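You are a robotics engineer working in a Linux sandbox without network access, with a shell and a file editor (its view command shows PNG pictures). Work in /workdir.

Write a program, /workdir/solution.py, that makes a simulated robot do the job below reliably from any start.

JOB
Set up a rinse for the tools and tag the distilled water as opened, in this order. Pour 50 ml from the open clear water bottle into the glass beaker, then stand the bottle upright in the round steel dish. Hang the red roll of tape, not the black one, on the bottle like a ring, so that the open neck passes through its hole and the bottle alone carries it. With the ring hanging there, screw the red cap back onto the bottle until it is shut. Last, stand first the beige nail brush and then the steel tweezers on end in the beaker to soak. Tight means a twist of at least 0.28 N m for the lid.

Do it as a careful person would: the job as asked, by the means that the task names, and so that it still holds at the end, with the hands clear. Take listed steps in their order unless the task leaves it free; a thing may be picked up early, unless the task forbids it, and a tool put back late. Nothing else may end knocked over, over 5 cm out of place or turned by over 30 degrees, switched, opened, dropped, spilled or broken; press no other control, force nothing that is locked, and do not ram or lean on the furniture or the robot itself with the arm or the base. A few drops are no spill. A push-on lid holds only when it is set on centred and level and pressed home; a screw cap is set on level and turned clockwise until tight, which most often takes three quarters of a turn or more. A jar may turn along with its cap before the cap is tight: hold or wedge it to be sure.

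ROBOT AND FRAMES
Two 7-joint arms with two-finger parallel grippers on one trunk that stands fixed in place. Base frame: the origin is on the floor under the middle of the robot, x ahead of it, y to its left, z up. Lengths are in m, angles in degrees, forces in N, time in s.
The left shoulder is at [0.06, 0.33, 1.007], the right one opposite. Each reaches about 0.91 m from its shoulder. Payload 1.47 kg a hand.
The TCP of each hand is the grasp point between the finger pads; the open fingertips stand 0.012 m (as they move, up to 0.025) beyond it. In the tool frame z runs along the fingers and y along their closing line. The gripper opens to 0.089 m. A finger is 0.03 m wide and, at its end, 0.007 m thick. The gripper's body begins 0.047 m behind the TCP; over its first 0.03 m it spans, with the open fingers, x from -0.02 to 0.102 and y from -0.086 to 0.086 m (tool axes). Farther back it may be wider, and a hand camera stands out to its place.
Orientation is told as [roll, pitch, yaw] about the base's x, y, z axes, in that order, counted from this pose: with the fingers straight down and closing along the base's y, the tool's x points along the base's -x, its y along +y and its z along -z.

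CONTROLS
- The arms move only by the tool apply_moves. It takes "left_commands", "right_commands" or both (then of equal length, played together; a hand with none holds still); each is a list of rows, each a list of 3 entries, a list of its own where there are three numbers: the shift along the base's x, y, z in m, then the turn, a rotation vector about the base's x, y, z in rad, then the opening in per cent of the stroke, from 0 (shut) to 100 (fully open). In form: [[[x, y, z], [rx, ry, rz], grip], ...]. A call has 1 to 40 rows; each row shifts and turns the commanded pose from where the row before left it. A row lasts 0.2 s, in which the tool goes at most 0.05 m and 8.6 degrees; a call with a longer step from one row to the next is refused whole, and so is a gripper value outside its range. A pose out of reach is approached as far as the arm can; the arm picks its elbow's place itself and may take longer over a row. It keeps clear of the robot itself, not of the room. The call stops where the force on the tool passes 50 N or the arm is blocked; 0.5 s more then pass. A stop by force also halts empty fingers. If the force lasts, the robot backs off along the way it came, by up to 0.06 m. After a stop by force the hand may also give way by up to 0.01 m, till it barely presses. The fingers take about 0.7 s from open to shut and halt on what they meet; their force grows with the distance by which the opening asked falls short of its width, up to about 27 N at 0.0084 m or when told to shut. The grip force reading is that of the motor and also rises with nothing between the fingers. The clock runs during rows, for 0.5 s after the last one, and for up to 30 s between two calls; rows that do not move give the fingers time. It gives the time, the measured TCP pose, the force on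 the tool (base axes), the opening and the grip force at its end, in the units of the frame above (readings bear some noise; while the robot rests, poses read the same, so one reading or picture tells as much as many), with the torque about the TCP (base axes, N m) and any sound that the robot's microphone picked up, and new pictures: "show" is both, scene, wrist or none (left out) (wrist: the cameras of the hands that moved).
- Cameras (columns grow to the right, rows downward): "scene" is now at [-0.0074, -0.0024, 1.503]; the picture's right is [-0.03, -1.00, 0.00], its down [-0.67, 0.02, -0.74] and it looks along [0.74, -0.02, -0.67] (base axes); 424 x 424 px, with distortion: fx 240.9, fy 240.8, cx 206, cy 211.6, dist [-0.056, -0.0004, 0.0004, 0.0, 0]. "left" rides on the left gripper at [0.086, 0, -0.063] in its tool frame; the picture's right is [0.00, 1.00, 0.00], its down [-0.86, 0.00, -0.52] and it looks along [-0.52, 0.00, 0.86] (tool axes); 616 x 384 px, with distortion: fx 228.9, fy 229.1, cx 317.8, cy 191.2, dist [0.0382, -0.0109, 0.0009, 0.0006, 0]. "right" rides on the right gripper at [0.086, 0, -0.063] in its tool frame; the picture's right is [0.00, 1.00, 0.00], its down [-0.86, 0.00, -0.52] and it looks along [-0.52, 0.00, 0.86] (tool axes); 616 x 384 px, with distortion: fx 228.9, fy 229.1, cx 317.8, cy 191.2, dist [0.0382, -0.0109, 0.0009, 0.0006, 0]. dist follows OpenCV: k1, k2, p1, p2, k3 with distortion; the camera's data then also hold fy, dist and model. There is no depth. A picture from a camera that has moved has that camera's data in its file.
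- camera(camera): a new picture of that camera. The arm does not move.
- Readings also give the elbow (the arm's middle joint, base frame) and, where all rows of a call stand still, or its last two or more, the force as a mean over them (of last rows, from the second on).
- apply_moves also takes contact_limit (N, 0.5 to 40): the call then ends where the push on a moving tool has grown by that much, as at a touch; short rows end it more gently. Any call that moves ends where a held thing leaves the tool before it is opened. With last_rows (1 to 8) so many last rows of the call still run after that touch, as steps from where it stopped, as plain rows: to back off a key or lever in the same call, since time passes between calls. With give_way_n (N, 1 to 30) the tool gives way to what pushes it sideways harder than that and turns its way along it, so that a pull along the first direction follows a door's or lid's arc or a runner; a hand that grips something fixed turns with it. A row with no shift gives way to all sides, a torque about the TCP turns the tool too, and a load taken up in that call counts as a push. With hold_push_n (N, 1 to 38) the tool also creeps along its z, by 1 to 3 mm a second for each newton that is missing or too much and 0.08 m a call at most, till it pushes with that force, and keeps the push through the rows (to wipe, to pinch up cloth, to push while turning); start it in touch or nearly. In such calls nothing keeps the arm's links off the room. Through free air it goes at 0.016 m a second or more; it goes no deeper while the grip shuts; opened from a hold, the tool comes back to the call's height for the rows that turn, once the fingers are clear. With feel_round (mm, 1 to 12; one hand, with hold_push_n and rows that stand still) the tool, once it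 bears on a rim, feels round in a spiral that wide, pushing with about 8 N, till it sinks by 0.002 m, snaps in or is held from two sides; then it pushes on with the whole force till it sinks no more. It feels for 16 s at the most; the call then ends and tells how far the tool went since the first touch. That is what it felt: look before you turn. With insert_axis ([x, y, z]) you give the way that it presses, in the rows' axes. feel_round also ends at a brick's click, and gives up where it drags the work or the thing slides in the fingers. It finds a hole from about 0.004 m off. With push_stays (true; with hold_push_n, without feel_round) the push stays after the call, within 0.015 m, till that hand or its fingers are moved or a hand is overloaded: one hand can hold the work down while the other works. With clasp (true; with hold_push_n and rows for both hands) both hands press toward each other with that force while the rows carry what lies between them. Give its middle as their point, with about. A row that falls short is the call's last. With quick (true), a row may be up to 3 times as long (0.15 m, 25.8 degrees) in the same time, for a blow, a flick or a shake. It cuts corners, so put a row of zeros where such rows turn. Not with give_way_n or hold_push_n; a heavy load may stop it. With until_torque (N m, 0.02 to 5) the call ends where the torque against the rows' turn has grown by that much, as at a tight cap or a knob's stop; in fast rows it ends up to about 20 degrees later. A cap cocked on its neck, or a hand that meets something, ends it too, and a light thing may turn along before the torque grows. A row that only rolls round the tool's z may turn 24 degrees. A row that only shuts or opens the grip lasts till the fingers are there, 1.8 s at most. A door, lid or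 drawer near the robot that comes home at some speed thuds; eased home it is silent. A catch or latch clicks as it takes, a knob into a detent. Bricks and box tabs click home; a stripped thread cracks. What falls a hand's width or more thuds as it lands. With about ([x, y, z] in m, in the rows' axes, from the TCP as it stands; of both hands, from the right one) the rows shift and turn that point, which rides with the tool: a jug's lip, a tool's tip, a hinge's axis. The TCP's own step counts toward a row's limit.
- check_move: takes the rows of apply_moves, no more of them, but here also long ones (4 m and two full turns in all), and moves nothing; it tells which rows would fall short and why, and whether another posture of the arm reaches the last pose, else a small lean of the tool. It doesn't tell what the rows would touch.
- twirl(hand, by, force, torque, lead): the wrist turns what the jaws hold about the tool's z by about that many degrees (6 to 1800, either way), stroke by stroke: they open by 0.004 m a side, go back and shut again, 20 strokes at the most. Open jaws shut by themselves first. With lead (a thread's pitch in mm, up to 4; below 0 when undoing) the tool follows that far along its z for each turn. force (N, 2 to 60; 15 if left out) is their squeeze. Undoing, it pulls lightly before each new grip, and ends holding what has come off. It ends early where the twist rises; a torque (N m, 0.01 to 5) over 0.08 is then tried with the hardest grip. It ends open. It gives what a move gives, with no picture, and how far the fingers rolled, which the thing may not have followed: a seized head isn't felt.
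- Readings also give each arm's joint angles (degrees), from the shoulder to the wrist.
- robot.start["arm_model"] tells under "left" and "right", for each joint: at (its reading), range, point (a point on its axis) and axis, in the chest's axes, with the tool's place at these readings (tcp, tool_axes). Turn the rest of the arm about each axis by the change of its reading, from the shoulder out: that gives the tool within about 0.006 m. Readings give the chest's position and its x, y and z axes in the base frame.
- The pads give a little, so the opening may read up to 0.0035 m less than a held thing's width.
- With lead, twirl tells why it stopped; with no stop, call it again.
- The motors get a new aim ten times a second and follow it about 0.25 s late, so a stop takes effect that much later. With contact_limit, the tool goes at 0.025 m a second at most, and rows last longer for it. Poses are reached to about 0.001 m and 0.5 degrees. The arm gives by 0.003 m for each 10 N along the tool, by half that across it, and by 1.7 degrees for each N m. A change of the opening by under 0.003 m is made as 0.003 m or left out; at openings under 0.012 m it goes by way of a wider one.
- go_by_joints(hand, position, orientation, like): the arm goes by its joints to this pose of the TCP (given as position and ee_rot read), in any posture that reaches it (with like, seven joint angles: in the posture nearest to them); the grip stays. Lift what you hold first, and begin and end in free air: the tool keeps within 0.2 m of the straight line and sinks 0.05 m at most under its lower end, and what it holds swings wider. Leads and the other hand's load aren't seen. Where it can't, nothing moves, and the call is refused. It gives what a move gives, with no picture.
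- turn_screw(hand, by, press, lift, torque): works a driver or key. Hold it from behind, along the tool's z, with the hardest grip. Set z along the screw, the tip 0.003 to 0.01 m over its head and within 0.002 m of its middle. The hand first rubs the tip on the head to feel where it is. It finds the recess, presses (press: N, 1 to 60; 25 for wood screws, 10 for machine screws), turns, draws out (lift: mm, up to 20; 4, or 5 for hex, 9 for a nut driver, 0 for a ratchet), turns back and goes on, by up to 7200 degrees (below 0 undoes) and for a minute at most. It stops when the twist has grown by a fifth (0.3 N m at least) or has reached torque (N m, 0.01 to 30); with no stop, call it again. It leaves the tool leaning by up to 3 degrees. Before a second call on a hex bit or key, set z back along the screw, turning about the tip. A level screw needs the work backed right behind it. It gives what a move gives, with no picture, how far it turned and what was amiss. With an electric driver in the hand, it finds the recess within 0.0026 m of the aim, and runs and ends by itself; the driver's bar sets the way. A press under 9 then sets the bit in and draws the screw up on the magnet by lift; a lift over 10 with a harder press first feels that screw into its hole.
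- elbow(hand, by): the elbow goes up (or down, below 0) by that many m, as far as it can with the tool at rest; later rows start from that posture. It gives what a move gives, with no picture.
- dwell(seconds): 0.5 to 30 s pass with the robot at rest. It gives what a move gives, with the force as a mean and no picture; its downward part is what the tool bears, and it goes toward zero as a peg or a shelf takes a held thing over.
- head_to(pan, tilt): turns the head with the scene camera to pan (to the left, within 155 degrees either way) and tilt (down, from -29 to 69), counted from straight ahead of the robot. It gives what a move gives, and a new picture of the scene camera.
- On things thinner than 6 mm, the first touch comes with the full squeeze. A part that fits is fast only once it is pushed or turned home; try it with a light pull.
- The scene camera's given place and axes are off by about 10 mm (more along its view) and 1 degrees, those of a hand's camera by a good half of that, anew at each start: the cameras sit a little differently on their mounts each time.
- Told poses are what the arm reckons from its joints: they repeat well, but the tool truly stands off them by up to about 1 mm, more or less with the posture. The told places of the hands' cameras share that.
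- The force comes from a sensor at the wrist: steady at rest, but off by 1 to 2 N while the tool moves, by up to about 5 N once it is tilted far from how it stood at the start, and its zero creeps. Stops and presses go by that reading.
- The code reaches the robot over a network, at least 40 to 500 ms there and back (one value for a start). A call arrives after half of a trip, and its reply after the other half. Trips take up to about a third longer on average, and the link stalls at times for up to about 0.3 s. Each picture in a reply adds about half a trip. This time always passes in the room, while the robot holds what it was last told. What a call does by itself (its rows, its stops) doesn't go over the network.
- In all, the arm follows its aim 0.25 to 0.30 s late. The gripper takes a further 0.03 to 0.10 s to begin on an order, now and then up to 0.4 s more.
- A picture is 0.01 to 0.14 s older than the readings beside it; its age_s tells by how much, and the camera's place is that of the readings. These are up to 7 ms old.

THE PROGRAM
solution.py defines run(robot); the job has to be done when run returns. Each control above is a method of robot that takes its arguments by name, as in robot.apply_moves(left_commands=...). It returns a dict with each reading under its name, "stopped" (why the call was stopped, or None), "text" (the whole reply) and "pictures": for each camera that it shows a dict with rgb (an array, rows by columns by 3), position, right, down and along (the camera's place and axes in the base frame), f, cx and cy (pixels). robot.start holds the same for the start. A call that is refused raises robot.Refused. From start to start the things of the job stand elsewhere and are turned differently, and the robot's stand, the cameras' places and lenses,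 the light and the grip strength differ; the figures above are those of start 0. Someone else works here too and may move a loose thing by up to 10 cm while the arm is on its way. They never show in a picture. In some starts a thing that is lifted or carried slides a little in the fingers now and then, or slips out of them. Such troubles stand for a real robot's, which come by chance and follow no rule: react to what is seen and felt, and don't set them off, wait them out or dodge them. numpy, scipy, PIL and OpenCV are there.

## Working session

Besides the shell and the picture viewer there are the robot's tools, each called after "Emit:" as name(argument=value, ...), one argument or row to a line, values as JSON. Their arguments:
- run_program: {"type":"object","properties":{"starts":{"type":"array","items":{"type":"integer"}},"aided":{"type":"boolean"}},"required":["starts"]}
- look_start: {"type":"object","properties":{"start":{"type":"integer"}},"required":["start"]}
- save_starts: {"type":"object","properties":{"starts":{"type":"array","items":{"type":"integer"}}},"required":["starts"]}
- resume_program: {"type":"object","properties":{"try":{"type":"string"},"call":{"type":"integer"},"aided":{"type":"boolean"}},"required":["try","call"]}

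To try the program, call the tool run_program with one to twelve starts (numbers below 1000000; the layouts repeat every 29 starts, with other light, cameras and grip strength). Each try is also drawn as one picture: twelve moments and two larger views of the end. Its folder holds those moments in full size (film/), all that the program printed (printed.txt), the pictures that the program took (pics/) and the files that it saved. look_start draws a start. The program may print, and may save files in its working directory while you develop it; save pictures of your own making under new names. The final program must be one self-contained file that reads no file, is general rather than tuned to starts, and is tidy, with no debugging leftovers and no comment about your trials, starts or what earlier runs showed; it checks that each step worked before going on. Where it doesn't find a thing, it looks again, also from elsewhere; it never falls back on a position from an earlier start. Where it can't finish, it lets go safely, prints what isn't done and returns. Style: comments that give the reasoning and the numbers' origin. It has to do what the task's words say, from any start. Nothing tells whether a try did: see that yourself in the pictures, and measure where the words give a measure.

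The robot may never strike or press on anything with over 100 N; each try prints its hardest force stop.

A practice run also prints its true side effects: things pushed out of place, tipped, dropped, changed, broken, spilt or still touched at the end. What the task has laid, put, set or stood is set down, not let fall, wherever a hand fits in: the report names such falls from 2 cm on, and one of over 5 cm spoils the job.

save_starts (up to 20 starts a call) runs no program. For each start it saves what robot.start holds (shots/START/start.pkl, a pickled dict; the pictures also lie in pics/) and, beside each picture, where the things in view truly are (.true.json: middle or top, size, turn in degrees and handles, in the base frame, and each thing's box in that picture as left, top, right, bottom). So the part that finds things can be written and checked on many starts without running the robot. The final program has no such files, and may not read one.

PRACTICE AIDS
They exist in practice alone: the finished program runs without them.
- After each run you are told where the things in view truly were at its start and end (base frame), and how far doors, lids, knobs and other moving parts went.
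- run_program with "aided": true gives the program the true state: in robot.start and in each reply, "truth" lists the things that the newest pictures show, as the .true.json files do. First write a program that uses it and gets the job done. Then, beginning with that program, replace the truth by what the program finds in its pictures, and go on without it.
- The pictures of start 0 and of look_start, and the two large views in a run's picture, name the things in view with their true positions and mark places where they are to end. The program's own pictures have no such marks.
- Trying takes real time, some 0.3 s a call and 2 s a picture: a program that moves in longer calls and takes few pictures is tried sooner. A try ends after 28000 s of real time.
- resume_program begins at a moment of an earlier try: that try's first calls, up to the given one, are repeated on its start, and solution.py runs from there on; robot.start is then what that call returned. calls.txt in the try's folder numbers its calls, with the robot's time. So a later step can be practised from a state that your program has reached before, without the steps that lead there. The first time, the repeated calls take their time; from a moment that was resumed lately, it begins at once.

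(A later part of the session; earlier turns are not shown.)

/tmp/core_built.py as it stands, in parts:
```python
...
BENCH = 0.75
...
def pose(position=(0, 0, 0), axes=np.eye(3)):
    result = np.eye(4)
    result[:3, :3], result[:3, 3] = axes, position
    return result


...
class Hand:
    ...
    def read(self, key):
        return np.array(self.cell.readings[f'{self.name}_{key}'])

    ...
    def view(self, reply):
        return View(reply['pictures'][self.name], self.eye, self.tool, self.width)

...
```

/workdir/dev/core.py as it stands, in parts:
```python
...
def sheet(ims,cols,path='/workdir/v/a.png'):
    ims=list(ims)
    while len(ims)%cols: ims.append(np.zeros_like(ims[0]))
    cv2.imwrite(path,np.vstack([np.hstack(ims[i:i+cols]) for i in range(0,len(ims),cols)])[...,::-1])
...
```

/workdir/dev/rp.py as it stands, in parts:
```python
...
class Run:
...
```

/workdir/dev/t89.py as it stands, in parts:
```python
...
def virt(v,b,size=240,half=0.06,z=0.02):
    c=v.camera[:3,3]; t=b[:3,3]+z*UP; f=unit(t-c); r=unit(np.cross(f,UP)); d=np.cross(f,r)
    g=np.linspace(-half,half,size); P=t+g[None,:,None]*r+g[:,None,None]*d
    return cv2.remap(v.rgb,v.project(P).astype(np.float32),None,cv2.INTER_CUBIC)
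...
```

```bash
cd /workdir; cat src/e_hand.py
```

```text
# ----------------------------------------------------------------------------------- the hands

LEVER = 0.155                # from the wrist's sensor to the TCP


def rows_through(poses, opening, step=0.04, degrees=7.5):
    """Rows for straight moves through the poses. Each move begins and ends at half speed."""
    rows = []
    for a, b in zip(poses, poses[1:]):
        shift, spin = difference(a, b)
        count = int(np.ceil(max(np.linalg.norm(shift) / step,
                                np.degrees(np.linalg.norm(spin)) / degrees, 1e-6)))
        shares = np.r_[0.5, np.ones(count - 1), 0.5] / count if count > 1 else [1.0]
        rows += [[(share * shift).tolist(), (share * spin).tolist(), opening / STROKE * 100]
                 for share in shares]
    return rows


class Hand:
    """One arm with its gripper and its camera, and what it holds."""

    def __init__(self, cell, name):
        self.cell, self.name = cell, name
        self.arm, self.eye = Arm(cell.readings, name), Eye()
        self.opening = STROKE    # as last asked for
        self.holds = None        # the kind of thing that it carries
        self.grasp = None        # that thing's pose in tool axes
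        self.way_out = []        # the poses that lead back from close work into free air

    def read(self, key):
        return np.array(self.cell.readings[f'{self.name}_{key}'])

    @property
    def tool(self):
        return pose(self.read('position'), from_angles(self.read('ee_rot')))

    @property
    def width(self):
        return float(self.read('gripper_width'))

    @property
    def posture(self):
        return np.radians(self.read('joint angles'))

    @property
    def thing(self):
        return self.tool @ self.grasp

    @property
    def load(self):
        return placed(self.grasp, np.array(self.holds.spheres)) if self.holds else NO_SPHERES

    @property
    def spheres(self):
        """All of the arm, without its load."""
        return np.vstack([placed(self.tool, np.vstack([PALM, finger_spheres(self.width)])),
                          self.arm.links(self.posture)])

    def carrying(self, place):
        """The tool's pose that puts the held thing in this place."""
        return place @ inverse(self.grasp)

    def leg(self, tool, near=()):
        return Leg(tool, self.width if self.holds else self.opening, self.load, near)

    def upright(self, axis, azimuth):
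        """Axes for the held thing: upright, and turned to give a tool axis this bearing."""
        return turn(UP, azimuth - bearing(inverse(self.grasp)[:3, axis]))

    def command(self, control, **arguments):
        """Call a control that moves the arm, and see that the load is still there afterwards."""
        reply = self.cell.call(control, **arguments)
        grip = GRIPS.get(self.holds)
        if grip and self.width < max(grip.width - 2 * grip.tolerance, 0.001):
            self.cell.slipped(self)
        return reply

    def play(self, rows, **options):
        """Play rows, 40 to a call. Returns why they were stopped, or None."""
        for first in range(0, len(rows), 40):
            reply = self.command('apply_moves', **{f'{self.name}_commands': rows[first:first + 40]},
                                 **options)
            if reply['stopped']:
                return reply['stopped']
        return None

    def move(self, *poses, opening=None, **pace):
        """Move in straight lines through free air."""
        if opening is not None:
            self.opening = opening
        poses = poses or [self.tool]
        stopped = self.play(rows_through([self.tool, *poses], self.opening, **pace))
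        shift, spin = difference(self.tool, poses[-1])
        if stopped or np.linalg.norm(shift) > 0.008 or np.linalg.norm(spin) > 0.06:
            raise Trouble(f'the {self.name} hand did not get there: {stopped or "out of reach"}')

    def touch(self, target, force=2, step=0.002):
        """Move toward a pose until something pushes back. Returns how far short that was."""
        way = unit(difference(self.tool, target)[0])
        self.play(rows_through([self.tool, target], self.opening, step), contact_limit=force)
        return difference(self.tool, target)[0] @ way

    def can_reach(self, poses):
        rows = rows_through([self.tool, *poses], self.opening, step=9, degrees=360)
        try:
            reply = self.cell.call('check_move', **{f'{self.name}_commands': rows})
        except Refusal:
            return False
        return f'{self.name} hand would fall short' not in reply

    def seize(self, kind):
        """Shut the fingers, and make sure by their width that they have the thing."""
        self.move(opening=0)
        if abs(self.width - GRIPS[kind].width) > GRIPS[kind].tolerance:
            found = self.width
            self.move(opening=GRIPS[kind].opening)
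            raise Trouble(f'the fingers shut to {found * 1000:.0f} mm, not on the {kind.name}')

    def release(self, opening):
        self.holds = None
        self.move(opening=opening)

    def back_out(self):
        poses, self.way_out = self.way_out, []
        if poses:
            self.move(*poses, step=0.025, degrees=5)

    def view(self, reply):
        return View(reply['pictures'][self.name], self.eye, self.tool, self.width)

    def look(self):
        """Take a picture, and see in it how the load now lies in the fingers."""
        view = self.view(self.cell.call('camera', camera=self.name))
        if self.holds and self.holds.outlines:
            # Between two flat pads a thing can only slide, and turn about their closing line. A
            # turn can look much like a slide, and of the bottle too little shows to fit it anew
            # each time: so the simpler guess wins unless another fits clearly better.
            guise = self.cell.guise(self.holds)
            fits = [(fit(looks, [view], self.thing, np.array([slide, slide / 5, slide, 0, pitch, 0]),
                         self.tool @ pose(0.012 * UP), slack=0.008), bonus)
                    for looks in (BRUSH_ON_SIDE if guise in BRUSH_ON_SIDE else [guise])
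                    for slide, pitch, bonus in ((0, 0, 0.35 * (self.holds is BOTTLE)),
                                                (0.005, 0, 0.2), (0.005, 0.1, 0))]
            (place, support), _ = max(fits, key=lambda f: f[0][1] + f[1])
            if support > 0.4:
                self.grasp = inverse(self.tool) @ place
        return view

    def weight(self):
        """The load of a level tool in N, good to some 0.05 N.

        It is taken from the torque about the wrist's sensor, as the force's zero jumps three times
        as much whenever the arm moves.
        """
        weights = []
        for _ in range(4):
            self.command('dwell', seconds=0.5)
            along = self.tool[:3, 2]
            torque = self.read('torque') + np.cross(LEVER * along, self.read('ft_force'))
            weights.append(torque @ np.cross(UP, along) / LEVER)
        return np.mean(weights)


@dataclass
class Grip:
    """How a kind of thing is taken."""
    opening: float           # of the fingers on their way to it
    width: float             # what they read once shut on it: its size less the pads' give
    tolerance: float
    stages: tuple            # where the hand stops to look: (back along the tool, up)
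    lift: float = 0.055      # enough to clear the clutter


GRIPS = {BOTTLE: Grip(STROKE, 0.0704, 0.005, ((0.11, 0.13), (0.09, 0.04), (0.06, 0)), 0.12),
         TAPE: Grip(STROKE, 0.061, 0.004, ((0.13, 0), (0.035, 0))),
         CAP: Grip(0.06, 0.0346, 0.003, ((0.13, 0), (0.035, 0))),
         NAIL_BRUSH: Grip(0.06, 0.036, 0.003, ((0.09, 0.06), (0.04, 0.01))),
         STEEL_TWEEZERS: Grip(0.03, 0.006, 0.0045, ((0.07, 0.05), (0.02, 0.01)))}   # on edge or flat
GRASP_H = 0.14               # on the bottle, high enough for the camera to see its collar


def side_grasps(height, best):
    return [(abs(azimuth - best) / 100, pose(height * UP, axes_from(heading(azimuth), UP)))
            for azimuth in range(-30, 91, 10)]


def top_grasps(kind, clearance):
    height = tip_reach(GRIPS[kind].width) + clearance
    return [(0, pose(height * UP, from_angles([0, 0, yaw]))) for yaw in range(0, 360, 15)]


def end_grasp(kind, length, end, tilt, camera, depth, clearance):
    """A grasp on one end of a lying tool, tilted so that the hand stays out of the beaker.

    The fingertips reach `depth` along the tool. With camera = 1 the camera faces its free end.
    """
    inward, (cos, sin, _) = -end * X, heading(tilt)
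    axes = axes_from(cos * inward - sin * UP, camera * (sin * inward + cos * UP))
    corners = np.array([[x, 0, tip_reach(GRIPS[kind].width)] for x in (-0.015, 0.015)]) @ axes.T
    return pose((depth - length / 2 - (corners @ inward).max()) * inward
                + (clearance - corners[:, 2].min()) * UP, axes)


def tipping_grasps(kind, guise):
    """Grasps from which the hand can swing 85 degrees over a round thing, and tip it away from itself.

    Over the bench it can lean by 57 degrees with its camera above it, and by 28 with the camera below.
    The fingertips end 3 mm short of the side that is going to be down.
    """
    reach, _, top = guise.body.max(0)
    return [(0, pose(axes=turn(UP, yaw))
             @ end_grasp(kind, 0, -1, tilt, camera, reach - 0.003, max(top / 2 - 0.02, 0.003)))
            for yaw in range(0, 360, 180 if guise.long else 30) for tilt, camera in ((33, 1), (62, -1))]


def rough_grasps(kind, guise):
    """Grasps from all sides, good enough to carry a thing a short way."""
    if kind is BOTTLE:
        return side_grasps(GRASP_H, 30)
    if kind.long:
        frames = [pose(x * X, turn(X, roll)) for x in (-0.03, 0, 0.025) for roll in (0, -20, 20)]
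    else:
        frames = [pose(axes=turn(UP, yaw)) for yaw in range(0, 180, 180 if guise.long else 20)]
    clearances, grasps = (0.001,) if kind is STEEL_TWEEZERS else (0.002, TWEEZERS[2] + 0.004), []
    for frame, tilt, camera, clearance in product(frames, range(50, 131, 20), (1, -1), clearances):
        tool = frame @ end_grasp(kind, 0, 1, tilt, camera, 0.012, 0)
        tips = placed(tool, finger_spheres(GRIPS[kind].opening))
        grasps.append((lean(frame) / 20 + abs(tilt - 90) / 100 + 30 * clearance,
                       shifted(tool, max(clearance - 0.002 - (tips[:, 2] - tips[:, 3]).min(), clearance) * UP)))
    return grasps


# ------------------------------------------------------------------- the robot at its workbench

# Four views for each hand (TCP; roll, pitch, yaw). They overlap, and they differ in all three
# angles, which the calibration needs; the fingertips stay 6 cm over the bottle.
SURVEY = {'left': [([0.54, 0.42, 1.07], [0, 0, 50]), ([0.56, 0.34, 1.10], [-18, 25, 30]),
                   ([0.58, 0.20, 1.08], [22, 0, 15]), ([0.52, 0.14, 1.10], [0, 0, 0])],
          'right': [([0.52, -0.08, 1.10], [0, 0, 5]), ([0.58, -0.16, 1.08], [-22, 0, -10]),
                    ([0.55, -0.34, 1.07], [0, 0, -45]), ([0.56, -0.30, 1.10], [18, 25, -25])]}


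class Cell:
    """Both hands, and where the things were last seen."""

    def __init__(self, robot):
        self.robot, self.readings = robot, dict(robot.start)
        self.hands = self.left, self.right = [Hand(self, name) for name in HANDS]
        self.places = {}         # of the things that stand on their own
        self.lost = {}           # where a missing thing was last
        self.guises = {}         # how those look that were found again
        self.delivered = set()   # the things that have been let go of where they belong
        self.blocked = []        # the grasps on whose way the fingers met something
        self.area, self.overview = REACH, []

    def call(self, control, **arguments):
        try:
            reply = getattr(self.robot, control)(**arguments)
        except self.robot.Refused as refusal:
            raise Refusal(f'{control} was refused: {refusal}') from refusal
        self.readings.update(reply)
        return reply

    def other(self, hand):
        return self.right if hand is self.left else self.left

    def guise(self, kind):
        return self.guises.get(kind, kind)

    def lose(self, kind, place):
        self.places.pop(kind, None)
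        self.lost[kind] = place[:3, 3]

    def slipped(self, hand):
        """Note where a hand's load has gone, and end the step."""
        kind, place, hand.holds = hand.holds, hand.thing, None
        if kind is BOTTLE and lean(place) < 15:
            # It has slid straight down. Fingers that have caught its neck lower it to the bench.
            self.places[kind] = pose([*place[:2, 3], BENCH])
            if hand.width > MOUTH_R:
                hand.touch(at_height(hand.tool, BENCH + SHOULDER_H), step=0.004)
            hand.way_out = [backed(hand.tool, 0.1, 0.03)]
        else:
            self.lose(kind, place)
        raise Trouble(f'the {kind.name} slipped out of the fingers')

    # Moving

    def planner(self, hand):
        columns = {kind: np.array([[*apply(place, x * X)[:2], radius, place[2, 3] + height]
                                   for x, radius, height in kind.columns])
                   for kind, place in self.places.items()}
        other = self.other(hand)
        return Planner(hand.arm, np.vstack([other.spheres, placed(other.tool, other.load)]),
                       columns, self.area[0], NO_SPHERES if hand.holds is BOTTLE else hand.load)

    def go(self, hand, options, purpose):
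        """Move to the first pose of the best option that can be carried through; return it."""
        hand.back_out()
        planner = self.planner(hand)
        rated = planner.shortlist(options)
        for swings in range(1 if hand.holds is BOTTLE else 5):
            ways = sorted(planner.by_rows(hand.tool, hand.posture, rated), key=lambda way: way.cost)
            way = next((way for way in ways[:12]
                        if hand.can_reach(way.via + [leg.tool for leg in way.option.legs])), None)
            # An open bottle is never swung, and nothing else is while the rows do well enough.
            if hand.holds is not BOTTLE and (not way or way.cost > rated[0][0] + 1.3 + 2 * swings):
                better = sorted((other for other in planner.by_joints(hand.tool, hand.posture, rated)
                                 if not way or other.cost < way.cost), key=lambda way: way.cost)
                if any(self.swing(hand, planner, other.posture) for other in better[:12]):
                    continue
            if way:
                entry, pace = way.option.legs[0], dict(step=0.03, degrees=6) if hand.holds else {}
                hand.move(*way.via, entry.tool, opening=0 if hand.holds else entry.width, **pace)
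                return way.option
        raise NoWay(f'the {hand.name} hand has no free way {purpose}')

    def swing(self, hand, planner, posture):
        """Change the arm's posture, up in free air. Returns whether there was a route to try."""
< truncated lines 321-334 >
...                          orientation=to_angles(tool[:3, :3]).tolist(),
                                     like=np.degrees(q).tolist())
            except Refusal:
                break
            if reply['stopped']:
                raise Trouble(f'the {hand.name} arm was stopped: {reply["stopped"]}')
        return True

    def park(self, hand):
        """Take a hand up and out to its own side, where it is in nobody's way."""
        side = 1 if hand is self.left else -1
        if hand.tool[1, 3] * side > 0.4 and hand.tool[2, 3] > 1.05 and not hand.way_out:
            return
        options = [Option([hand.leg(pose([x, side * y, z], axes))])
                   for x, y, z in ((0.46, 0.48, 1.12), (0.56, 0.44, 1.1))
                   for axes in [turn(UP, side * a) @ hand.tool[:3, :3] for a in (-30, 0, 30, 60)]
                   + [from_angles([0, 0, side * a]) for a in (0, 50) if hand.holds is not BOTTLE]]
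        self.go(hand, options, 'to its side')

    # Seeing

    def survey(self):
        """Look the bench over, calibrate the cameras on it, and find what can be found."""
        views = [hand.view(self.readings) for hand in self.hands]
        for stop in range(4):
            rows = [rows_through([hand.tool, pose(position, from_angles(angles))], STROKE)
                    for hand in self.hands for position, angles in [SURVEY[hand.name][stop]]]
            length = max(map(len, rows)) + 2                   # two still rows, for sharp pictures
            left, right = (r + [[[0, 0, 0], [0, 0, 0], 100]] * (length - len(r)) for r in rows)
            reply = self.call('apply_moves', left_commands=left, right_commands=right, show='wrist')
            views += [hand.view(reply) for hand in self.hands]
        if calibrate(views) < 200:
            raise Trouble('the pictures share too few points to calibrate the cameras')
        learn_wood(views)
        self.overview = views[2:]
        self.area = bench_area(self.overview)
        for kind in KINDS:
            place = find(kind, [self.clear_view(view, kind) for view in self.overview], self.area)
            if place is not None:
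                self.places[kind] = place

    def clear_view(self, view, kind=None):
        """The view without the loads, the other arm and, if another kind is sought, the bottle.

        Its red collar could pass for the cap, and its water's edge for the beaker's rim.
        """
        bodies = [placed(hand.tool, hand.load) for hand in self.hands if hand.holds]
        if view not in self.overview:
            bodies += [sphere[None] for hand in self.hands if hand.eye is not view.eye
                       for sphere in hand.spheres]
        if kind not in (None, BOTTLE) and BOTTLE in self.places:
            bodies.append(placed(self.places[BOTTLE], np.array([[0, 0, 0.04, BOTTLE_R], [0, 0, 0.215, 0.036]])))
        return view.without(bodies)

    def watch(self, hand, point, distances=(0.28, 0.36, 0.45, 0.55), steep=1.0):
        """Bring a hand's camera to face a point, and look. `steep` favours views from above."""
        planner, options = self.planner(hand), []
        for yaw, pitch, distance in product(range(0, 360, 30), (-14, 5, 25), distances):
            axes = from_angles([0, pitch, yaw])          # the camera then looks 45 to 84 degrees down
            along = axes @ [-0.52, 0, 0.86]
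            eye = point - distance * along
            options.append(Option([Leg(pose(eye - axes @ [0.086, 0, -0.063], axes), STROKE)],
                                  4 * distance + steep * (1 + along[2]) + planner.blindness(eye, point)))
        self.go(hand, options, 'to look')
        return hand.look()

    def where(self, kind):
        """A thing's place. If it is not known, look for it from one place after another."""
        if kind in self.places:
            return self.places[kind]
        (front, right), (_, left) = self.area
        spots = [np.array([front + 0.15, y, BENCH]) for y in np.linspace(right + 0.12, left - 0.12, 6)]
        if kind in self.lost:
            last = np.r_[self.lost[kind][:2], BENCH]
            spots = [last] + sorted(spots, key=lambda spot: np.linalg.norm(spot - last))
        views, found = [], []
        floor = BENCH + DISH_FLOOR * (kind is BOTTLE and kind in self.delivered)
        while spots and not any(clearness > 1.7 for clearness, _, _ in found):
            spot, free = spots.pop(0), [hand for hand in self.hands if not hand.holds]
            hand = min(free, key=lambda hand: np.linalg.norm(hand.arm.points[0] - spot))
            try:
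                self.park(self.other(hand))
                # Until the bottle is found, the hand has to stay above wherever it may be.
                high = BOTTLE not in self.places and self.right.holds is not BOTTLE
                view = self.watch(hand, spot, (0.5, 0.6) if high else (0.34, 0.42, 0.5, 0.6),
                                  4 * kind.steep)
            except Trouble:
                continue
            views.append(self.clear_view(view, kind))
            # Only from above is it plain which way up a thing lies.
            new = [(merit / np.prod(guise.least) * (steepness ** 4 if kind in GUISES else 1), place, guise)
                   for guise in GUISES.get(kind, [kind])
                   for merit, place in finds(guise, views[-2:], self.area, floor)
                   for steepness in [unit(view.camera[:3, 3] - place[:3, 3])[2]]]
            if new and not found:                 # if that was doubtful, the next look goes straight at it
                spots.insert(0, max(new, key=lambda f: f[0])[1][:3, 3])
            found += new
        if not found:
            raise Trouble(f'found no {kind.name} anywhere')
        _, self.places[kind], self.guises[kind] = max(found, key=lambda f: f[0])
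        return self.places[kind]

    def confirm(self, kind, view, trust=1.0):
        """Bring a thing's place up to date; if it is far off, the plan that led here is void.

        `trust` is the view's share in the new place. A slanting view may be 5 mm off, and a glimpse
        of a short piece of the outline can tell only that the thing is still there.
        """
        before, guise = self.places[kind], self.guise(kind)
        place = track(guise, [self.clear_view(view, kind)], before)
        if place is None:
            self.lose(kind, before)
            raise Trouble(f'lost sight of the {kind.name}')
        if guise.long and guise.outlines and not guise.lopsided and place[:3, 0] @ before[:3, 0] < 0:
            place = place @ pose(axes=turn(UP, 180))                       # its ends look alike
        if apart(place, before) > MOVED or (guise.long and place[:3, 0] @ before[:3, 0] < 0.98):
            self.places[kind] = place
            raise Trouble(f'the {kind.name} had been moved')
        self.places[kind] = shifted(place, (1 - trust) * difference(place, before)[0])
        return self.places[kind]

    def glance(self, view):
        """Notice if an obstacle near the hand has been moved, before the hand can hit it.

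        The view was not chosen to show it, so only a clear sighting counts.
        """
        for kind in (BOTTLE, BEAKER, DISH, BLACK_TAPE):
            if kind in self.places and apart(self.places[kind], view.tool) < 0.35:
                before = self.places[kind]
                place = track(kind, [self.clear_view(view, kind)], before, doubt=2)
                if place is not None and apart(place, before) > MOVED:
                    self.places[kind] = place
                    raise Trouble(f'the {kind.name} had been moved')

    def verify(self, kind, hand, place, seen, failure, from_here=True):
        """Look at a thing that has been let go of: from where the hand is, then from above."""
        if from_here and seen(hand.look()):
            return
        for distances in ((0.2, 0.26), (0.32, 0.4)):
            if seen(self.watch(hand, place[:3, 3], distances, 10 * kind.steep)):
                return
        self.delivered.discard(kind)
        self.lose(kind, place)
        raise Trouble(failure)

    # Taking things

    def reach_for(self, hand, kind, *how):
        """Close in on a thing. If it is hemmed in, first set it down somewhere with more room."""
        try:
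            self.close_in(hand, kind, *how)
        except NoWay:
            self.close_in(hand, kind, rough_grasps(kind, self.guise(kind)))
            self.lift(hand, kind)
            self.put_down(hand)
            self.close_in(hand, kind, *how)

    def close_in(self, hand, kind, grasps, then=lambda tool: []):
        """Put the open fingers round a thing, looking on the way.

        `grasps` are (cost, the tool's pose in the thing's axes); `then` gives legs that have to be
        possible afterwards.
        """
        place, grip = self.where(kind), GRIPS[kind]
        self.park(self.other(hand))
        corner = place[:2, 3] - 0.1
        wood = bench_map(self.overview, bare, BENCH, np.array([corner, corner + 0.2]))[0]
        options = []
        for cost, grasp in grasps:
            tool = place @ grasp
            tips = placed(tool, finger_spheres(grip.opening))
            tips = tips[(tips[:, 2] < BENCH + CLUTTER) & (tips[:, 0] > self.area[0, 0] + 0.005)]
            if len(tips):                         # the fingertips should come down on bare wood
                cost += 1 - sample(wood, (tips[:, :2] - corner) / CELL).mean()
            cost += 1.5 * sum(apart(tool, other) < 0.015 and abs(tool[:3, 1] @ other[:3, 1]) > 0.85
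                              for other in self.blocked)
            legs = [Leg(backed(tool, *stage), grip.opening, near=(kind,))
                    for stage in (*grip.stages, (0, 0))]
            legs[0].near = ()
            options.append(Option(legs + then(tool), cost, grasp))
        grasp = self.go(hand, options, f'to the {kind.name}').note
        hand.way_out = [hand.tool]
        for stage in (*grip.stages[1:], None):
            view = hand.look()
            tool = self.confirm(kind, view) @ grasp
            self.glance(view)
            if stage:
                hand.move(backed(tool, *stage), step=0.03)
        if hand.touch(tool, force=4, step=0.005) > 0.004:
            self.blocked.append(tool)
            raise Trouble(f'the fingers met something on their way to the {kind.name}')

    def lift(self, hand, kind):
        """Take the thing that lies between the fingers, and raise it."""
        try:
            hand.seize(kind)
        except Trouble:
            if kind in GUISES:                    # it may lie otherwise than it seemed to
                self.lose(kind, self.places[kind])
            raise
        hand.holds, hand.grasp = kind, inverse(hand.tool) @ self.places.pop(kind)
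        hand.way_out = [shifted(hand.tool, GRIPS[kind].lift * UP)]
        hand.back_out()
        hand.look()

    def take(self, hand, kind, grasps):
        if hand.holds is not kind:
            self.reach_for(hand, kind, grasps)
            self.lift(hand, kind)

    def set_upright(self, hand, kind):
        """A round thing that has toppled is tipped over until it stands.

        On its side the cap does not show which end is which. If it comes to lie on its head, two
        more turns the same way set it up.
        """
        onward = np.zeros(3)
        for _ in range(5):
            if hand.holds is not kind:
                self.where(kind)
            if self.guise(kind) is kind:
                return
            onward = self.tip(hand, kind, onward * self.guise(kind).long)
        raise Trouble(f'the {kind.name} could not be set upright')

    def tip(self, hand, kind, onward):
        """Set a thing down again on its next side, not tipping it against `onward`. Returns which way."""
        guise = self.guise(kind)
        if hand.holds is not kind:
            self.take(hand, kind, [(cost, grasp) for cost, grasp in tipping_grasps(kind, guise)
                                   if (self.places[kind] @ grasp)[:3, 2] @ onward >= 0])
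        tipped = turn(unit(np.cross(UP, inverse(hand.grasp)[:3, 2])), 85)      # gravity does the rest
        body = guise.body @ tipped.T
        self.put_down(hand, pose([*-body[:, :2].mean(0), -body[:, 2].min()], tipped))
        self.lose(kind, self.places[kind])
        return -hand.tool[:3, 2] * [1, 1, 0]

    def free_spots(self, hand):
        """The best places for a hand's load: bare wood, away from the other things, and near."""
        wood = cv2.blur(bench_map(self.overview, bare, BENCH, self.area)[0], (5, 5)) > 0.5
        room = cv2.distanceTransform(np.pad(wood, 1).astype(np.uint8), cv2.DIST_L2, 5) * CELL
        spots = []
        for row, column in 15 * np.argwhere(room[::15, ::15] > 0.6 * hand.holds.radius):
            spot = pose([*(self.area[0] + CELL * np.array([column, row])), BENCH])
            # The hand that takes it up again needs room too; it comes from a little to the right.
            wrist = shifted(spot, -0.15 * heading(bearing(spot[:3, 3] - hand.arm.points[0]) + 25))
            gap = min((apart(point, place) - kind.radius for kind, place in self.places.items()
                       for point in ([spot, wrist] if kind in (BOTTLE, BEAKER) else [spot])), default=1)
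            cramped = max(hand.holds.radius + 0.02 - room[row, column], 0)
            far = max(apart(spot, pose(hand.arm.points[0])) - 0.55, 0)
            spots.append((50 * cramped + 10 * (max(0.2 - gap, 0) + far) + 2 * apart(spot, hand.tool), spot))
        return sorted(spots, key=lambda spot: spot[0])[:12]

    def put_down(self, hand, lying=np.eye(4)):
        """Set the load down on the bench, turned by `lying`; the tweezers with their tips away."""
        kind, grip, options = hand.holds, GRIPS[hand.holds], []
        with suppress(NoWay):
            self.park(self.other(hand))
        for cost, spot in self.free_spots(hand):
            outward = bearing(spot[:3, 3] - hand.arm.points[0])
            for yaw in ((-25, 0, 25, 180) if kind.long else range(0, 360, 30)):
                tool, again = (hand.carrying(spot @ pose(axes=turn(UP, outward + yaw)) @ how)
                               for how in (lying, np.eye(4)))
                legs = [hand.leg(shifted(tool, grip.lift * UP)), hand.leg(tool, (kind,))]
                legs += [Leg(backed(p, *grip.stages[0]), grip.opening, near=(kind,)) for p in (tool, again)]
                options.append(Option(legs, cost + 2 * (kind is STEEL_TWEEZERS and yaw == 180), tool))
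        tool = self.go(hand, options, f'to put the {kind.name} down').note
        hand.way_out = [hand.tool]
        hand.move(shifted(tool, 0.04 * UP), step=0.025)
        if hand.touch(shifted(tool, -0.008 * UP), step=0.004) > 0.022:
            raise Trouble(f'the {kind.name} met something on its way down')
        self.places[kind] = at_height(hand.thing, BENCH)
        hand.way_out = [backed(hand.tool, *grip.stages[0])]
        hand.release(grip.opening)
        hand.back_out()
```

```bash
cd /workdir; cat dev/t110.py; cat dev/rp.py; cat dev/wrap.py; cat dev/pics.py; ls dev | tr '\n' ' '
```

```text
from t89 import *
out=[]
for d in sys.argv[1:]:
    R=Run(d); log=open(R.d+'/log.txt').read(); L=log.split('\n')
    m=re.findall(r'fit beaker 0\.[6-9]\d at \((.*?),(.*?),',log)[-1]; b=pose([float(m[0])/1000,float(m[1])/1000,BENCH])
    G=[]; last=None
    for l in L:
        if l[:1].isdigit(): last=int(l.split()[0])
        if '~~ gauge' in l: G.append((last,l.split()[-1]))
    for i,g in (G[:1]+G[-4:]):
        im=virt(R.view(i),b,250,0.07,0.035); cv2.putText(im,f'{d[-3:]} {g}',(2,14),0,.5,(255,0,0)); out.append(im)
sheet(out,5)
from core import *
class Run:
    def __init__(s,d):
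        s.d=d=d if d.startswith('/') else '/workdir/runs/'+d; s.calls=pickle.load(open(d+'/calls.pkl','rb')); s.eyes={h:Eye() for h in HANDS}; s.state=[]; cur={}
        for n,a,r in s.calls:
            if isinstance(r,dict): cur={**cur,**r}
            s.state.append(cur)
        try: cal=pickle.load(open(d+'/cal.pkl','rb'))
        except FileNotFoundError:
            V=[s.view(i,h) for i in range(5) for h in HANDS]; calibrate(V); learn_wood(V); cal={h:(e.mount,e.wood) for h,e in s.eyes.items()}; pickle.dump(cal,open(d+'/cal.pkl','wb'))
        for h in HANDS: s.eyes[h].mount,s.eyes[h].wood=cal[h]
    def file(s,i,h):
        idx=[j for j,c in enumerate(s.calls) if isinstance(c[2],dict) and h in (c[2].get('pictures') or {})]
        F=sorted(glob.glob(f'{s.d}/pics/*_{h}.png')); assert len(F)==len(idx),(len(F),len(idx)); return F[idx.index(i)]
    def pic(s,i,h): return dict(s.calls[i][2]['pictures'][h],rgb=cv2.imread(s.file(i,h))[...,::-1].copy())
    def view(s,i,h=None):
        h=h or s.calls[i][1]['camera']; r=s.state[i]
        return View(s.pic(i,h),s.eyes[h],pose(r[h+'_position'],from_angles(r[h+'_ee_rot'])),r[h+'_gripper_width'])
    def looks(s): return [i for i,c in enumerate(s.calls) if c[0]=='camera']
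    def truth(s,i,k):
        tt=[t for t in tr(s.calls[i][2]) if t['name']==NAMES[k] and not(k is TAPE and t['yaw']==-90.0)]
        return tt[0] if tt else None
    def place(s,i,k):
        t=s.truth(i,k)
        if t is None: return None
        if k in (BEAKER,DISH): return pose([*t['top'][:2],BENCH])
        return pose(np.array(t['centre'])-[0,0,t['size'][2]/2],turn(UP,t['yaw']*k.long))
def whos(R):
    log=open(R.d+'/log.txt').read().split('\n'); return {int(l.split()[0]):l.split()[2] for l in log if l[:1].isdigit() and len(l.split())>2}


# ---- dev wrapper (not part of the final program)
import pickle as _pickle, sys as _sys, traceback as _tb, time as _time
_core_run, _core_fit, _core_candidates, _core_print, _core_gauge, _core_let_run, _core_weighed = run, fit, candidates, print, gauge, Job.let_run, Stream.weighed
_NAMES = {'distilled water bottle': 'bottle', 'beaker': 'beaker', 'parts dish': 'dish', 'insulating tape': 'red tape', 'lid': 'cap', 'nail brush': 'nail brush', 'tweezers': 'tweezers'}
_MID = {'bottle': 0.1215, 'beaker': 0.095, 'dish': 0.02, 'red tape': 0.0095, 'cap': 0.011, 'nail brush': 0.017, 'tweezers': 0.0045}
_LOG = None
def _log(*a): _core_print(*a, file=_LOG, flush=True)
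def _mm(v): return '(' + ','.join(f'{1000 * x:.1f}' for x in v) + ')'
def _who():
    f, names = _sys._getframe(2), []
    while f:
        n = f.f_code.co_name
        if n in ('run', '_core_run'): break
        if n not in ('call', 'command', 'play', '<listcomp>', '<genexpr>'): names.append(n)
        f = f.f_back
    return '/'.join(names[::-1])
class _Recorder:
    def __init__(s, robot):
        s.robot, s.start, s.Refused, s.n, s.calls, s.truth = robot, robot.start, robot.Refused, 0, [], {}
        s.black = None; s.keep('start', {}, robot.start)
    def keep(s, name, args, r):
        r = dict(r)
        if r.get('pictures'): r['pictures'] = {c: {k: v for k, v in p.items() if k != 'rgb'} for c, p in r['pictures'].items()}
        s.calls.append((name, args, r))
        T = r.get('truth') or []
        for t in (T['things'] if isinstance(T, dict) else T):
            n = _NAMES.get(t['name'])
            if n and r.get('pictures'):
                c = np.array(t.get('centre', t.get('top')))
                if n == 'beaker': c[2] += 0.091
                if n == 'dish': c[2] += 0.006
                if n == 'red tape':
                    if s.black is None and t.get('yaw') == -90.0: s.black = c
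                    if s.black is not None and np.linalg.norm(c - s.black) < 0.004: continue
                old = s.truth.get(n)
                if old is not None and np.linalg.norm(c - old[0]) > 0.0015 and name != 'start': _log(f'      TRUE {n} {_mm(old[0])} -> {_mm(c)} yaw {t.get("yaw")} tilt {t.get("tilt")}')
                s.truth[n] = (c, t.get('yaw'), t.get('tilt'), s.n)
    def __getattr__(s, name):
        def call(**args):
            s.n += 1
            try: r = getattr(s.robot, name)(**args)
            except s.Refused as e:
                s.calls.append((name, args, e.__class__.__name__ + str(e))); _log(s.n, _who(), name, 'REFUSED', e); raise
            h = args.get('hand') or ('left' if 'left_commands' in args else 'right'); info = ''
            if name == 'camera': info = args['camera']
            elif name == 'check_move': info = ' '.join(str(v) for k, v in r.items() if 'short' in k)[:300]
            elif name == 'dwell':
                z = from_angles(r['right_ee_rot'])[:, 2]
                info = f"{(np.array(r['right_torque']) + np.cross(LEVER * z, r['right_ft_force'])) @ np.cross(UP, z) / LEVER:.2f} {-r['right_mean force'][2]:.2f}"
            else:
                R = from_angles(r[h + '_ee_rot'])
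                info = f"{h[0]} {_mm(r[h + '_position'])} x^{np.degrees(np.arccos(np.clip(R[2, 0], -1, 1))):.1f} w{r[h + '_gripper_width'] * 1000:.1f} F{r[h + '_ft_force']} q{[round(a) for a in r[h + '_joint angles']]}".replace(', ', ',')
                if name == 'twirl': info += f" rolled {r.get('fingers rolled')} strokes {r.get('strokes')}"
            _log(s.n, f"{r.get('t', 0):.1f}", _who(), info, *(['STOP', r['stopped'][:140]] if r.get('stopped') else []), *[l for l in r.get('text', '').split('\n') if 'heard' in l])
            s.keep(name, args, r)
            return r
        return call
def run(robot):
    global _LOG, fit, candidates, print, gauge
    _LOG = open('log.txt', 'w'); rec = _Recorder(robot)
    def fit(kind, views, guess, *a, **k):
        place, support = _core_fit(kind, views, guess, *a, **k)
        mid = apply(place, _MID.get(kind.name, 0.0095) * UP); t = rec.truth.get(kind.name)
        _log(f'      fit {kind.name} {support:.2f} at {_mm(mid)} lean {lean(place):.1f} d{_mm(place[:3, 3] - guess[:3, 3])}' + (f' err {_mm(mid - t[0])}' + '?' * (t[3] != rec.n) if t else ''))
        return place, support
    def candidates(kind, *a, **k):
        c = _core_candidates(kind, *a, **k); _log(f'      cand {kind.name}', [round(float(s), 2) for s, _ in c]); return c
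    def gauge(view, beaker):
        r = _core_gauge(view, beaker); _log('   ~~ gauge', r if r is None else round(r, 1)); return r
    def let_run(s, azimuth, rest, more):
        a = s.stream.amount; _core_let_run(s, azimuth, rest, more); _log(f'   ~~ run {a:.1f} + {more:.1f} -> {s.stream.amount:.1f} onset {s.stream.mean(s.stream.onset):.2f} err {s.stream.gauge_error}')
    def weighed(s, loss):
        a = s.amount; _core_weighed(s, loss); _log(f'   ~~ weighed {loss:.1f}: {a:.1f} -> {s.amount:.1f}')
    Job.let_run, Stream.weighed = let_run, weighed
    def print(*a): _core_print(*a); _log('>>>', *a)
    try: _core_run(rec)
    except Exception: _tb.print_exc(); _log(_tb.format_exc())
    _pickle.dump(rec.calls, open('calls.pkl', 'wb'))
from rp import *
# pics.py run cols i i i ... : the pictures of those calls
R=Run(sys.argv[1]); out=[]
for a in sys.argv[3:]:
    i=int(a.rstrip('lr')); h={'l':'left','r':'right'}.get(a[-1]) or R.calls[i][1]['camera']; im=R.pic(i,h)['rgb']; cv2.putText(im,a,(4,16),0,.6,(255,255,0),2); out.append(im)
sheet(out,int(sys.argv[2]))
all.sh black.json cal.py cal2.pkl calout.pkl capdark.pkl core.py dips.pkl e1.py e2.py e3.py e4.py e5.py e6.py e_dish.py e_drop.py e_gauge.py e_gauge2.py e_level.py e_slip.py e_tip.py e_tip2.py e_weigh.py ed.py fake.py filled.pkl flat.pkl inhand.py lg.sh mk_e1.py mont.py pics.py rect.py risk.sh rp.py sm.sh smoke.py t1.py t10.py t100.py t101.py t102.py t103.py t104.py t11.py t110.py t111.py t112.py t113.py t114.py t115.py t116.py t117.py t118.py t119.py t12.py t120.py t121.py t122.py t123.py t13.py t14.py t15.py t16.py t17.py t18.py t19.py t2.py t20.py t21.py t22.py t23.py t24.py t25.py t26.py t27.py t28.py t29.py t3.py t30.py t31.py t32.py t33.py t34.py t35.py t36.py t37.py t38.py t39.py t4.py t40.py t41.py t42.py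 t43.py t44.py t45.py t46.py t47.py t48.py t49.py t5.py t50.py t51.py t52.py t53.py t54.py t55.py t56.py t57.py t58.py t59.py t6.py t60.py t61.py t62.py t63.py t64.py t65.py t66.py t67.py t68.py t69.py t7.py t70.py t71.py t72.py t73.py t74.py t75.py t76.py t77.py t8.py t80.py t81.py t82.py t83.py t84.py t85.py t86.py t87.py t88.py t89.py t9.py t90.py t91.py t92.py t93.py t94.py t95.py t96.py t97.py t98.py t99.py tw.pkl wrap.py xlib.py 
```

```bash
cd /workdir; cat dev/t89.py; grep -vE '^\s+(cand)' runs/029_start325/log.txt | awk '/^2[0-9] /{p=1} p' | grep -E '^[0-9]|fit bottle|~~' | sed -n 1,75p | cut -c1-170
```

```text
from rp import *
import re,sys
def virt(v,b,size=240,half=0.06,z=0.02):
    c=v.camera[:3,3]; t=b[:3,3]+z*UP; f=unit(t-c); r=unit(np.cross(f,UP)); d=np.cross(f,r)
    g=np.linspace(-half,half,size); P=t+g[None,:,None]*r+g[:,None,None]*d
    return cv2.remap(v.rgb,v.project(P).astype(np.float32),None,cv2.INTER_CUBIC)
if __name__=='__main__':
  out=[]
  for d in sorted(glob.glob('/workdir/runs/02[01]_start*')):
    R=Run(d); W=whos(R); log=open(d+'/log.txt').read()
    m=re.findall(r'fit beaker 0\.[6-9]\d at \((.*?),(.*?),',log)[-1]; b=pose([float(m[0])/1000,float(m[1])/1000,BENCH]); est=re.findall(r'poured (\d+)',log)[0]
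    a=max(i for i in W if 'let_run' in W[i]); e=min(i for i in W if 'let_go_in' in W[i]); best=[]
    for i in R.looks():
        if a<i<e:
            v=R.view(i); p=v.project(b[:3,3]+0.01*UP); c=v.camera[:3,3]-b[:3,3]
            if apply(inverse(v.camera),b[:3,3])[2]>0 and 30<p[0]<586 and 30<p[1]<354 and np.linalg.norm(c)<0.45 and v.clear[int(p[1]),int(p[0])]:
                el=np.degrees(np.arcsin(unit(c)[2])); im=virt(v,b); cv2.putText(im,f'{d[-3:]} {i} el{el:.0f} d{100*np.linalg.norm(c):.0f} {est}',(2,12),0,.45,(255,0,0)); best.append((el,im))
    out+=[x[1] for x in sorted(best,key=lambda x:x[0])[:2]]
  sheet(out[:24],6)
20 42.4 persist/pour/take_bottle/lift/back_out/move r (562.6,-7.9,1009.7) x^0.2 w69.2 F[-1.0,0.5,-3.5] q[51,9,-32,133,134,64,-149]
21 0.0 persist/pour/take_bottle/lift/look right
      fit bottle 0.16 at (562.6,-8.2,991.1) lean 0.2 d(0.0,-0.0,-0.0)
      fit bottle 0.35 at (566.7,-3.9,988.5) lean 0.2 d(4.2,4.3,-2.6)
      fit bottle 0.36 at (565.9,-6.8,988.4) lean 5.0 d(-2.0,-7.8,-2.3)
22 43.7 persist/pour/weight 2.42 3.35
23 44.8 persist/pour/weight 2.37 3.35
24 45.9 persist/pour/weight 2.46 3.35
25 47.0 persist/pour/weight 2.47 3.39
26 0.0 persist/pour/go/can_reach 
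27 50.4 persist/pour/go/move r (678.0,-284.5,1012.2) x^0.4 w69.2 F[-1.6,1.0,-3.3] q[27,26,-47,119,120,88,-135]
28 54.0 persist/pour/move r (611.1,-229.5,947.1) x^70.1 w69.2 F[-0.9,0.7,-3.7] q[26,20,-37,134,122,85,-79]
29 0.0 persist/pour/look right
      fit bottle 0.07 at (597.5,-218.6,940.6) lean 70.1 d(0.0,-0.0,0.0)
      fit bottle 0.13 at (599.0,-220.4,935.7) lean 70.1 d(1.4,-1.8,-4.9)
      fit bottle 0.13 at (597.7,-214.8,936.9) lean 70.3 d(-9.9,-10.1,-3.3)
30 56.0 persist/pour/fill/move r (560.4,-288.9,949.3) x^70.1 w69.2 F[-1.5,0.9,-3.0] q[22,16,-45,141,111,91,-80]
31 0.0 persist/pour/fill/look right
      fit bottle 0.07 at (546.9,-277.9,942.8) lean 70.1 d(0.0,-0.0,0.0)
      fit bottle 0.21 at (548.8,-279.1,936.6) lean 70.1 d(2.0,-1.2,-6.2)
      fit bottle 0.14 at (549.5,-269.3,939.6) lean 70.3 d(-7.2,-4.7,-2.8)
   ~~ gauge None
32 61.1 persist/pour/fill/move r (639.3,-144.9,879.8) x^88.8 w69.2 F[-1.7,0.5,-3.4] q[27,33,-26,127,136,84,-66]
33 62.2 persist/pour/fill/weight 2.45 3.42
34 63.3 persist/pour/fill/weight 2.35 3.42
35 64.4 persist/pour/fill/weight 2.44 3.46
36 65.5 persist/pour/fill/weight 2.39 3.44
   ~~ weighed 0.0: 0.0 -> 0.0
37 0.0 persist/pour/fill/look right
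      fit bottle 0.22 at (624.9,-133.1,879.0) lean 88.8 d(-0.0,0.0,0.0)
      fit bottle 0.26 at (625.5,-130.8,884.5) lean 88.8 d(0.6,2.3,5.5)
      fit bottle 0.29 at (626.1,-125.6,883.0) lean 88.8 d(-4.4,0.4,3.9)
38 66.7 persist/pour/fill/move r (640.5,-146.3,880.4) x^88.4 w69.2 F[-2.0,0.7,-3.6] q[27,33,-26,127,136,84,-66]
39 67.9 persist/pour/fill/let_run/let_run/move r (639.9,-146.2,885.2) x^91.8 w69.2 F[-2.0,0.6,-3.2] q[26,32,-26,127,135,83,-62]
40 70.0 persist/pour/fill/let_run/let_run/move r (639.2,-145.6,880.6) x^88.7 w69.2 F[-1.8,0.1,-3.7] q[27,33,-26,127,136,84,-66]
   ~~ run 0.0 + 2.5 -> 2.5 onset 91.63 err None
41 72.2 persist/pour/fill/move r (641.8,-147.0,883.4) x^70.1 w69.2 F[-1.4,0.8,-3.4] q[30,34,-30,127,136,84,-83]
42 74.7 persist/pour/fill/move r (559.9,-288.5,947.2) x^70.0 w69.2 F[-1.6,0.4,-3.5] q[20,16,-43,141,111,91,-81]
43 0.0 persist/pour/fill/look right
      fit bottle 0.08 at (546.4,-277.5,940.7) lean 70.0 d(0.0,-0.0,0.0)
      fit bottle 0.21 at (548.6,-278.0,933.9) lean 70.0 d(2.3,-0.5,-6.8)
      fit bottle 0.13 at (546.7,-272.9,938.1) lean 70.1 d(-7.0,-5.0,-2.4)
   ~~ gauge None
44 79.7 persist/pour/fill/move r (640.0,-145.3,881.9) x^88.5 w69.2 F[-1.7,0.3,-3.2] q[26,33,-26,127,136,84,-66]
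45 80.8 persist/pour/fill/weight 2.40 3.36
46 81.8 persist/pour/fill/weight 2.42 3.33
47 83.0 persist/pour/fill/weight 2.32 3.35
48 84.0 persist/pour/fill/weight 2.40 3.35
   ~~ weighed 2.3: 1.2 -> 1.2
49 0.0 persist/pour/fill/look right
      fit bottle 0.19 at (625.6,-133.7,880.9) lean 88.5 d(-0.0,0.0,0.0)
      fit bottle 0.24 at (625.5,-132.3,886.2) lean 88.5 d(-0.0,1.4,5.3)
      fit bottle 0.25 at (626.9,-126.3,884.3) lean 88.5 d(-3.4,1.4,3.4)
50 85.3 persist/pour/fill/move r (640.2,-146.5,880.0) x^88.5 w69.2 F[-1.3,0.2,-3.6] q[26,33,-26,127,136,84,-66]
51 86.5 persist/pour/fill/let_run/let_run/move r (639.8,-146.2,885.4) x^92.0 w69.2 F[-1.4,0.4,-3.9] q[26,32,-25,127,135,83,-62]
52 89.2 persist/pour/fill/let_run/let_run/move r (640.0,-145.1,880.4) x^88.7 w69.2 F[-1.7,0.1,-3.6] q[28,33,-27,127,136,84,-65]
   ~~ run 1.2 + 2.5 -> 3.7 onset 91.80 err None
53 91.4 persist/pour/fill/move r (640.6,-146.8,883.3) x^70.0 w69.2 F[-1.4,0.2,-3.8] q[30,33,-29,127,137,85,-83]
54 93.9 persist/pour/fill/move r (560.7,-288.8,948.3) x^70.1 w69.2 F[-1.2,0.4,-3.3] q[22,16,-45,141,111,91,-80]
55 0.0 persist/pour/fill/look right
      fit bottle 0.08 at (547.2,-277.8,941.8) lean 70.1 d(0.0,-0.0,0.0)
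      fit bottle 0.22 at (549.6,-278.6,934.9) lean 70.1 d(2.4,-0.8,-6.9)
      fit bottle 0.14 at (548.6,-273.5,936.8) lean 70.2 d(-7.0,-7.0,-4.7)
   ~~ gauge None
56 99.1 persist/pour/fill/move r (640.2,-145.1,881.4) x^88.7 w69.2 F[-1.3,0.1,-3.6] q[27,33,-26,127,136,84,-66]
57 100.2 persist/pour/fill/weight 2.37 3.66
58 101.3 persist/pour/fill/weight 2.32 3.67
59 102.4 persist/pour/fill/weight 2.38 3.69
60 103.5 persist/pour/fill/weight 2.38 3.67
   ~~ weighed 4.5: 1.7 -> 1.9
61 0.0 persist/pour/fill/look right
      fit bottle 0.13 at (625.8,-133.4,880.5) lean 88.7 d(-0.0,0.0,0.0)
      fit bottle 0.25 at (625.9,-130.6,885.8) lean 88.7 d(0.2,2.8,5.3)
      fit bottle 0.27 at (627.2,-123.9,883.7) lean 88.7 d(-4.5,1.8,3.2)
62 104.9 persist/pour/fill/move r (638.8,-146.3,880.7) x^88.4 w69.2 F[-1.5,0.3,-3.5] q[27,33,-27,127,136,84,-66]
```

```bash
cd /workdir/dev; export OMP_NUM_THREADS=1 OPENBLAS_NUM_THREADS=1; cat > t124.py <<'E'
from t89 import *
out=[]
d=sys.argv[1]
R=Run(d); log=open(R.d+'/log.txt').read(); L=log.split('\n')
m=re.findall(r'fit beaker 0\.[6-9]\d at \((.*?),(.*?),',log)[-1]; b=pose([float(m[0])/1000,float(m[1])/1000,BENCH])
G=[]; last=None
for l in L:
    if l[:1].isdigit(): last=int(l.split()[0])
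    if '~~ gauge' in l: G.append((last,l.split()[-1]))
for i,g in G:
    im=virt(R.view(i),b,250,0.07,0.035); cv2.putText(im,f'{i} {g}',(2,14),0,.5,(255,0,0)); out.append(im)
sheet(out,6)
E
python3 t124.py 029_start325; grep -E '^(14[5-9]|15[0-9]|16[0-9]) ' ../runs/029_start325/log.txt | cut -c1-150;  grep -E '^(24[0-9]|25[0-2]) ' ../runs/029_start325/log.txt | cut -c1-190
```

```text
145 0.0 persist/pour/fill/look right
146 236.5 persist/pour/fill/move r (640.0,-146.5,879.8) x^88.7 w69.2 F[-1.5,0.4,-2.8] q[27,33,-26,127,136,84,-66]
147 237.8 persist/pour/fill/let_run/let_run/move r (640.5,-146.1,890.1) x^94.5 w69.2 F[-1.6,0.1,-3.3] q[26,31,-26,128,135,82,-60]
148 246.1 persist/pour/fill/let_run/let_run/move r (639.8,-145.7,879.7) x^88.6 w69.2 F[-1.9,0.2,-3.7] q[28,34,-28,127,136,84,-65]
149 248.4 persist/pour/fill/move r (641.0,-147.2,884.0) x^70.1 w69.2 F[-1.6,0.3,-3.3] q[30,34,-30,127,136,85,-83]
150 250.8 persist/pour/fill/move r (561.4,-288.2,948.1) x^69.8 w69.2 F[-1.5,0.5,-3.5] q[23,16,-46,141,112,91,-81]
151 0.0 persist/pour/fill/look right
152 255.8 persist/pour/fill/move r (639.1,-145.6,881.3) x^88.8 w67.2 F[-1.8,0.3,-2.8] q[28,33,-27,127,136,84,-65]
153 256.9 persist/pour/fill/weight 1.99 2.90
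154 258.0 persist/pour/fill/weight 2.05 2.88
155 259.1 persist/pour/fill/weight 2.04 2.87
156 260.2 persist/pour/fill/weight 2.01 2.86
157 0.0 persist/pour/fill/look right
158 261.5 persist/pour/fill/move r (640.1,-145.6,880.7) x^88.4 w67.2 F[-1.9,0.0,-2.7] q[28,33,-27,127,136,84,-66]
159 262.9 persist/pour/fill/let_run/let_run/move r (641.2,-147.2,889.6) x^95.1 w67.2 F[-1.6,-0.1,-3.5] q[27,32,-26,127,135,83,-59]
160 265.9 persist/pour/fill/let_run/let_run/move r (639.6,-144.9,881.1) x^88.7 w67.2 F[-1.1,0.0,-3.1] q[27,33,-27,127,136,84,-66]
161 268.2 persist/pour/fill/move r (641.2,-146.9,883.4) x^69.9 w67.2 F[-1.5,0.0,-3.3] q[31,34,-30,127,137,85,-83]
162 270.7 persist/pour/fill/move r (560.5,-288.8,947.0) x^69.9 w67.2 F[-1.2,0.2,-3.7] q[21,17,-44,141,111,92,-81]
163 0.0 persist/pour/fill/look right
164 275.6 persist/pour/fill/move r (639.5,-145.4,880.8) x^88.6 w67.2 F[-1.2,0.4,-3.4] q[28,33,-27,128,136,84,-66]
165 276.7 persist/pour/fill/weight 1.89 3.60
166 277.8 persist/pour/fill/weight 1.99 3.58
167 278.9 persist/pour/fill/weight 1.90 3.59
168 280.0 persist/pour/fill/weight 1.90 3.59
169 0.0 persist/pour/fill/look right
240 405.0 persist/pour/fill/move r (642.7,-144.7,880.9) x^89.6 w62.9 F[-1.6,-0.3,-3.0] q[27,33,-26,127,136,83,-64]
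241 406.4 persist/pour/fill/let_run/let_run/move r (645.8,-146.6,892.7) x^96.2 w62.9 F[-1.9,0.1,-2.9] q[27,32,-27,126,135,83,-57]
242 408.9 persist/pour/fill/let_run/let_run/move r (642.5,-144.9,880.2) x^90.0 w63.1 F[-1.4,-0.1,-3.4] q[28,34,-27,127,136,84,-64]
243 411.1 persist/pour/fill/move r (644.5,-146.3,884.2) x^70.2 w63.1 F[-1.2,-0.1,-2.9] q[30,34,-30,126,136,85,-82]
244 413.9 persist/pour/fill/move r (564.0,-287.0,947.6) x^69.8 w40.5 F[-0.8,0.4,-3.6] q[22,17,-45,140,112,91,-81]
245 415.4 persist/recover/release/move r (563.8,-287.2,947.6) x^69.8 w60.3 F[-1.8,-0.5,-1.4] q[22,17,-45,140,112,91,-80] heard: thud
246 422.2 persist/recover/back_out/move r (679.6,-283.3,1012.6) x^0.1 w60.3 F[-1.1,-0.2,-1.7] q[28,27,-48,119,120,88,-134]
247 0.0 persist/pour/take_bottle/where/watch/go/can_reach 
248 426.6 persist/pour/take_bottle/where/watch/go/move r (333.6,21.3,1063.4) x^103.8 w88.3 F[-0.4,-0.6,-0.5] q[49,-2,9,103,-12,86,-60]
249 0.0 persist/pour/take_bottle/where/watch/look right
250 0.0 persist/pour/take_bottle/where/watch/go/can_reach 
251 428.9 persist/pour/take_bottle/where/watch/go/move r (426.9,-102.3,1063.7) x^104.2 w88.3 F[-0.3,-0.4,-1.1] q[42,-14,-3,118,-15,72,-107]
252 0.0 persist/pour/take_bottle/where/watch/look right
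```

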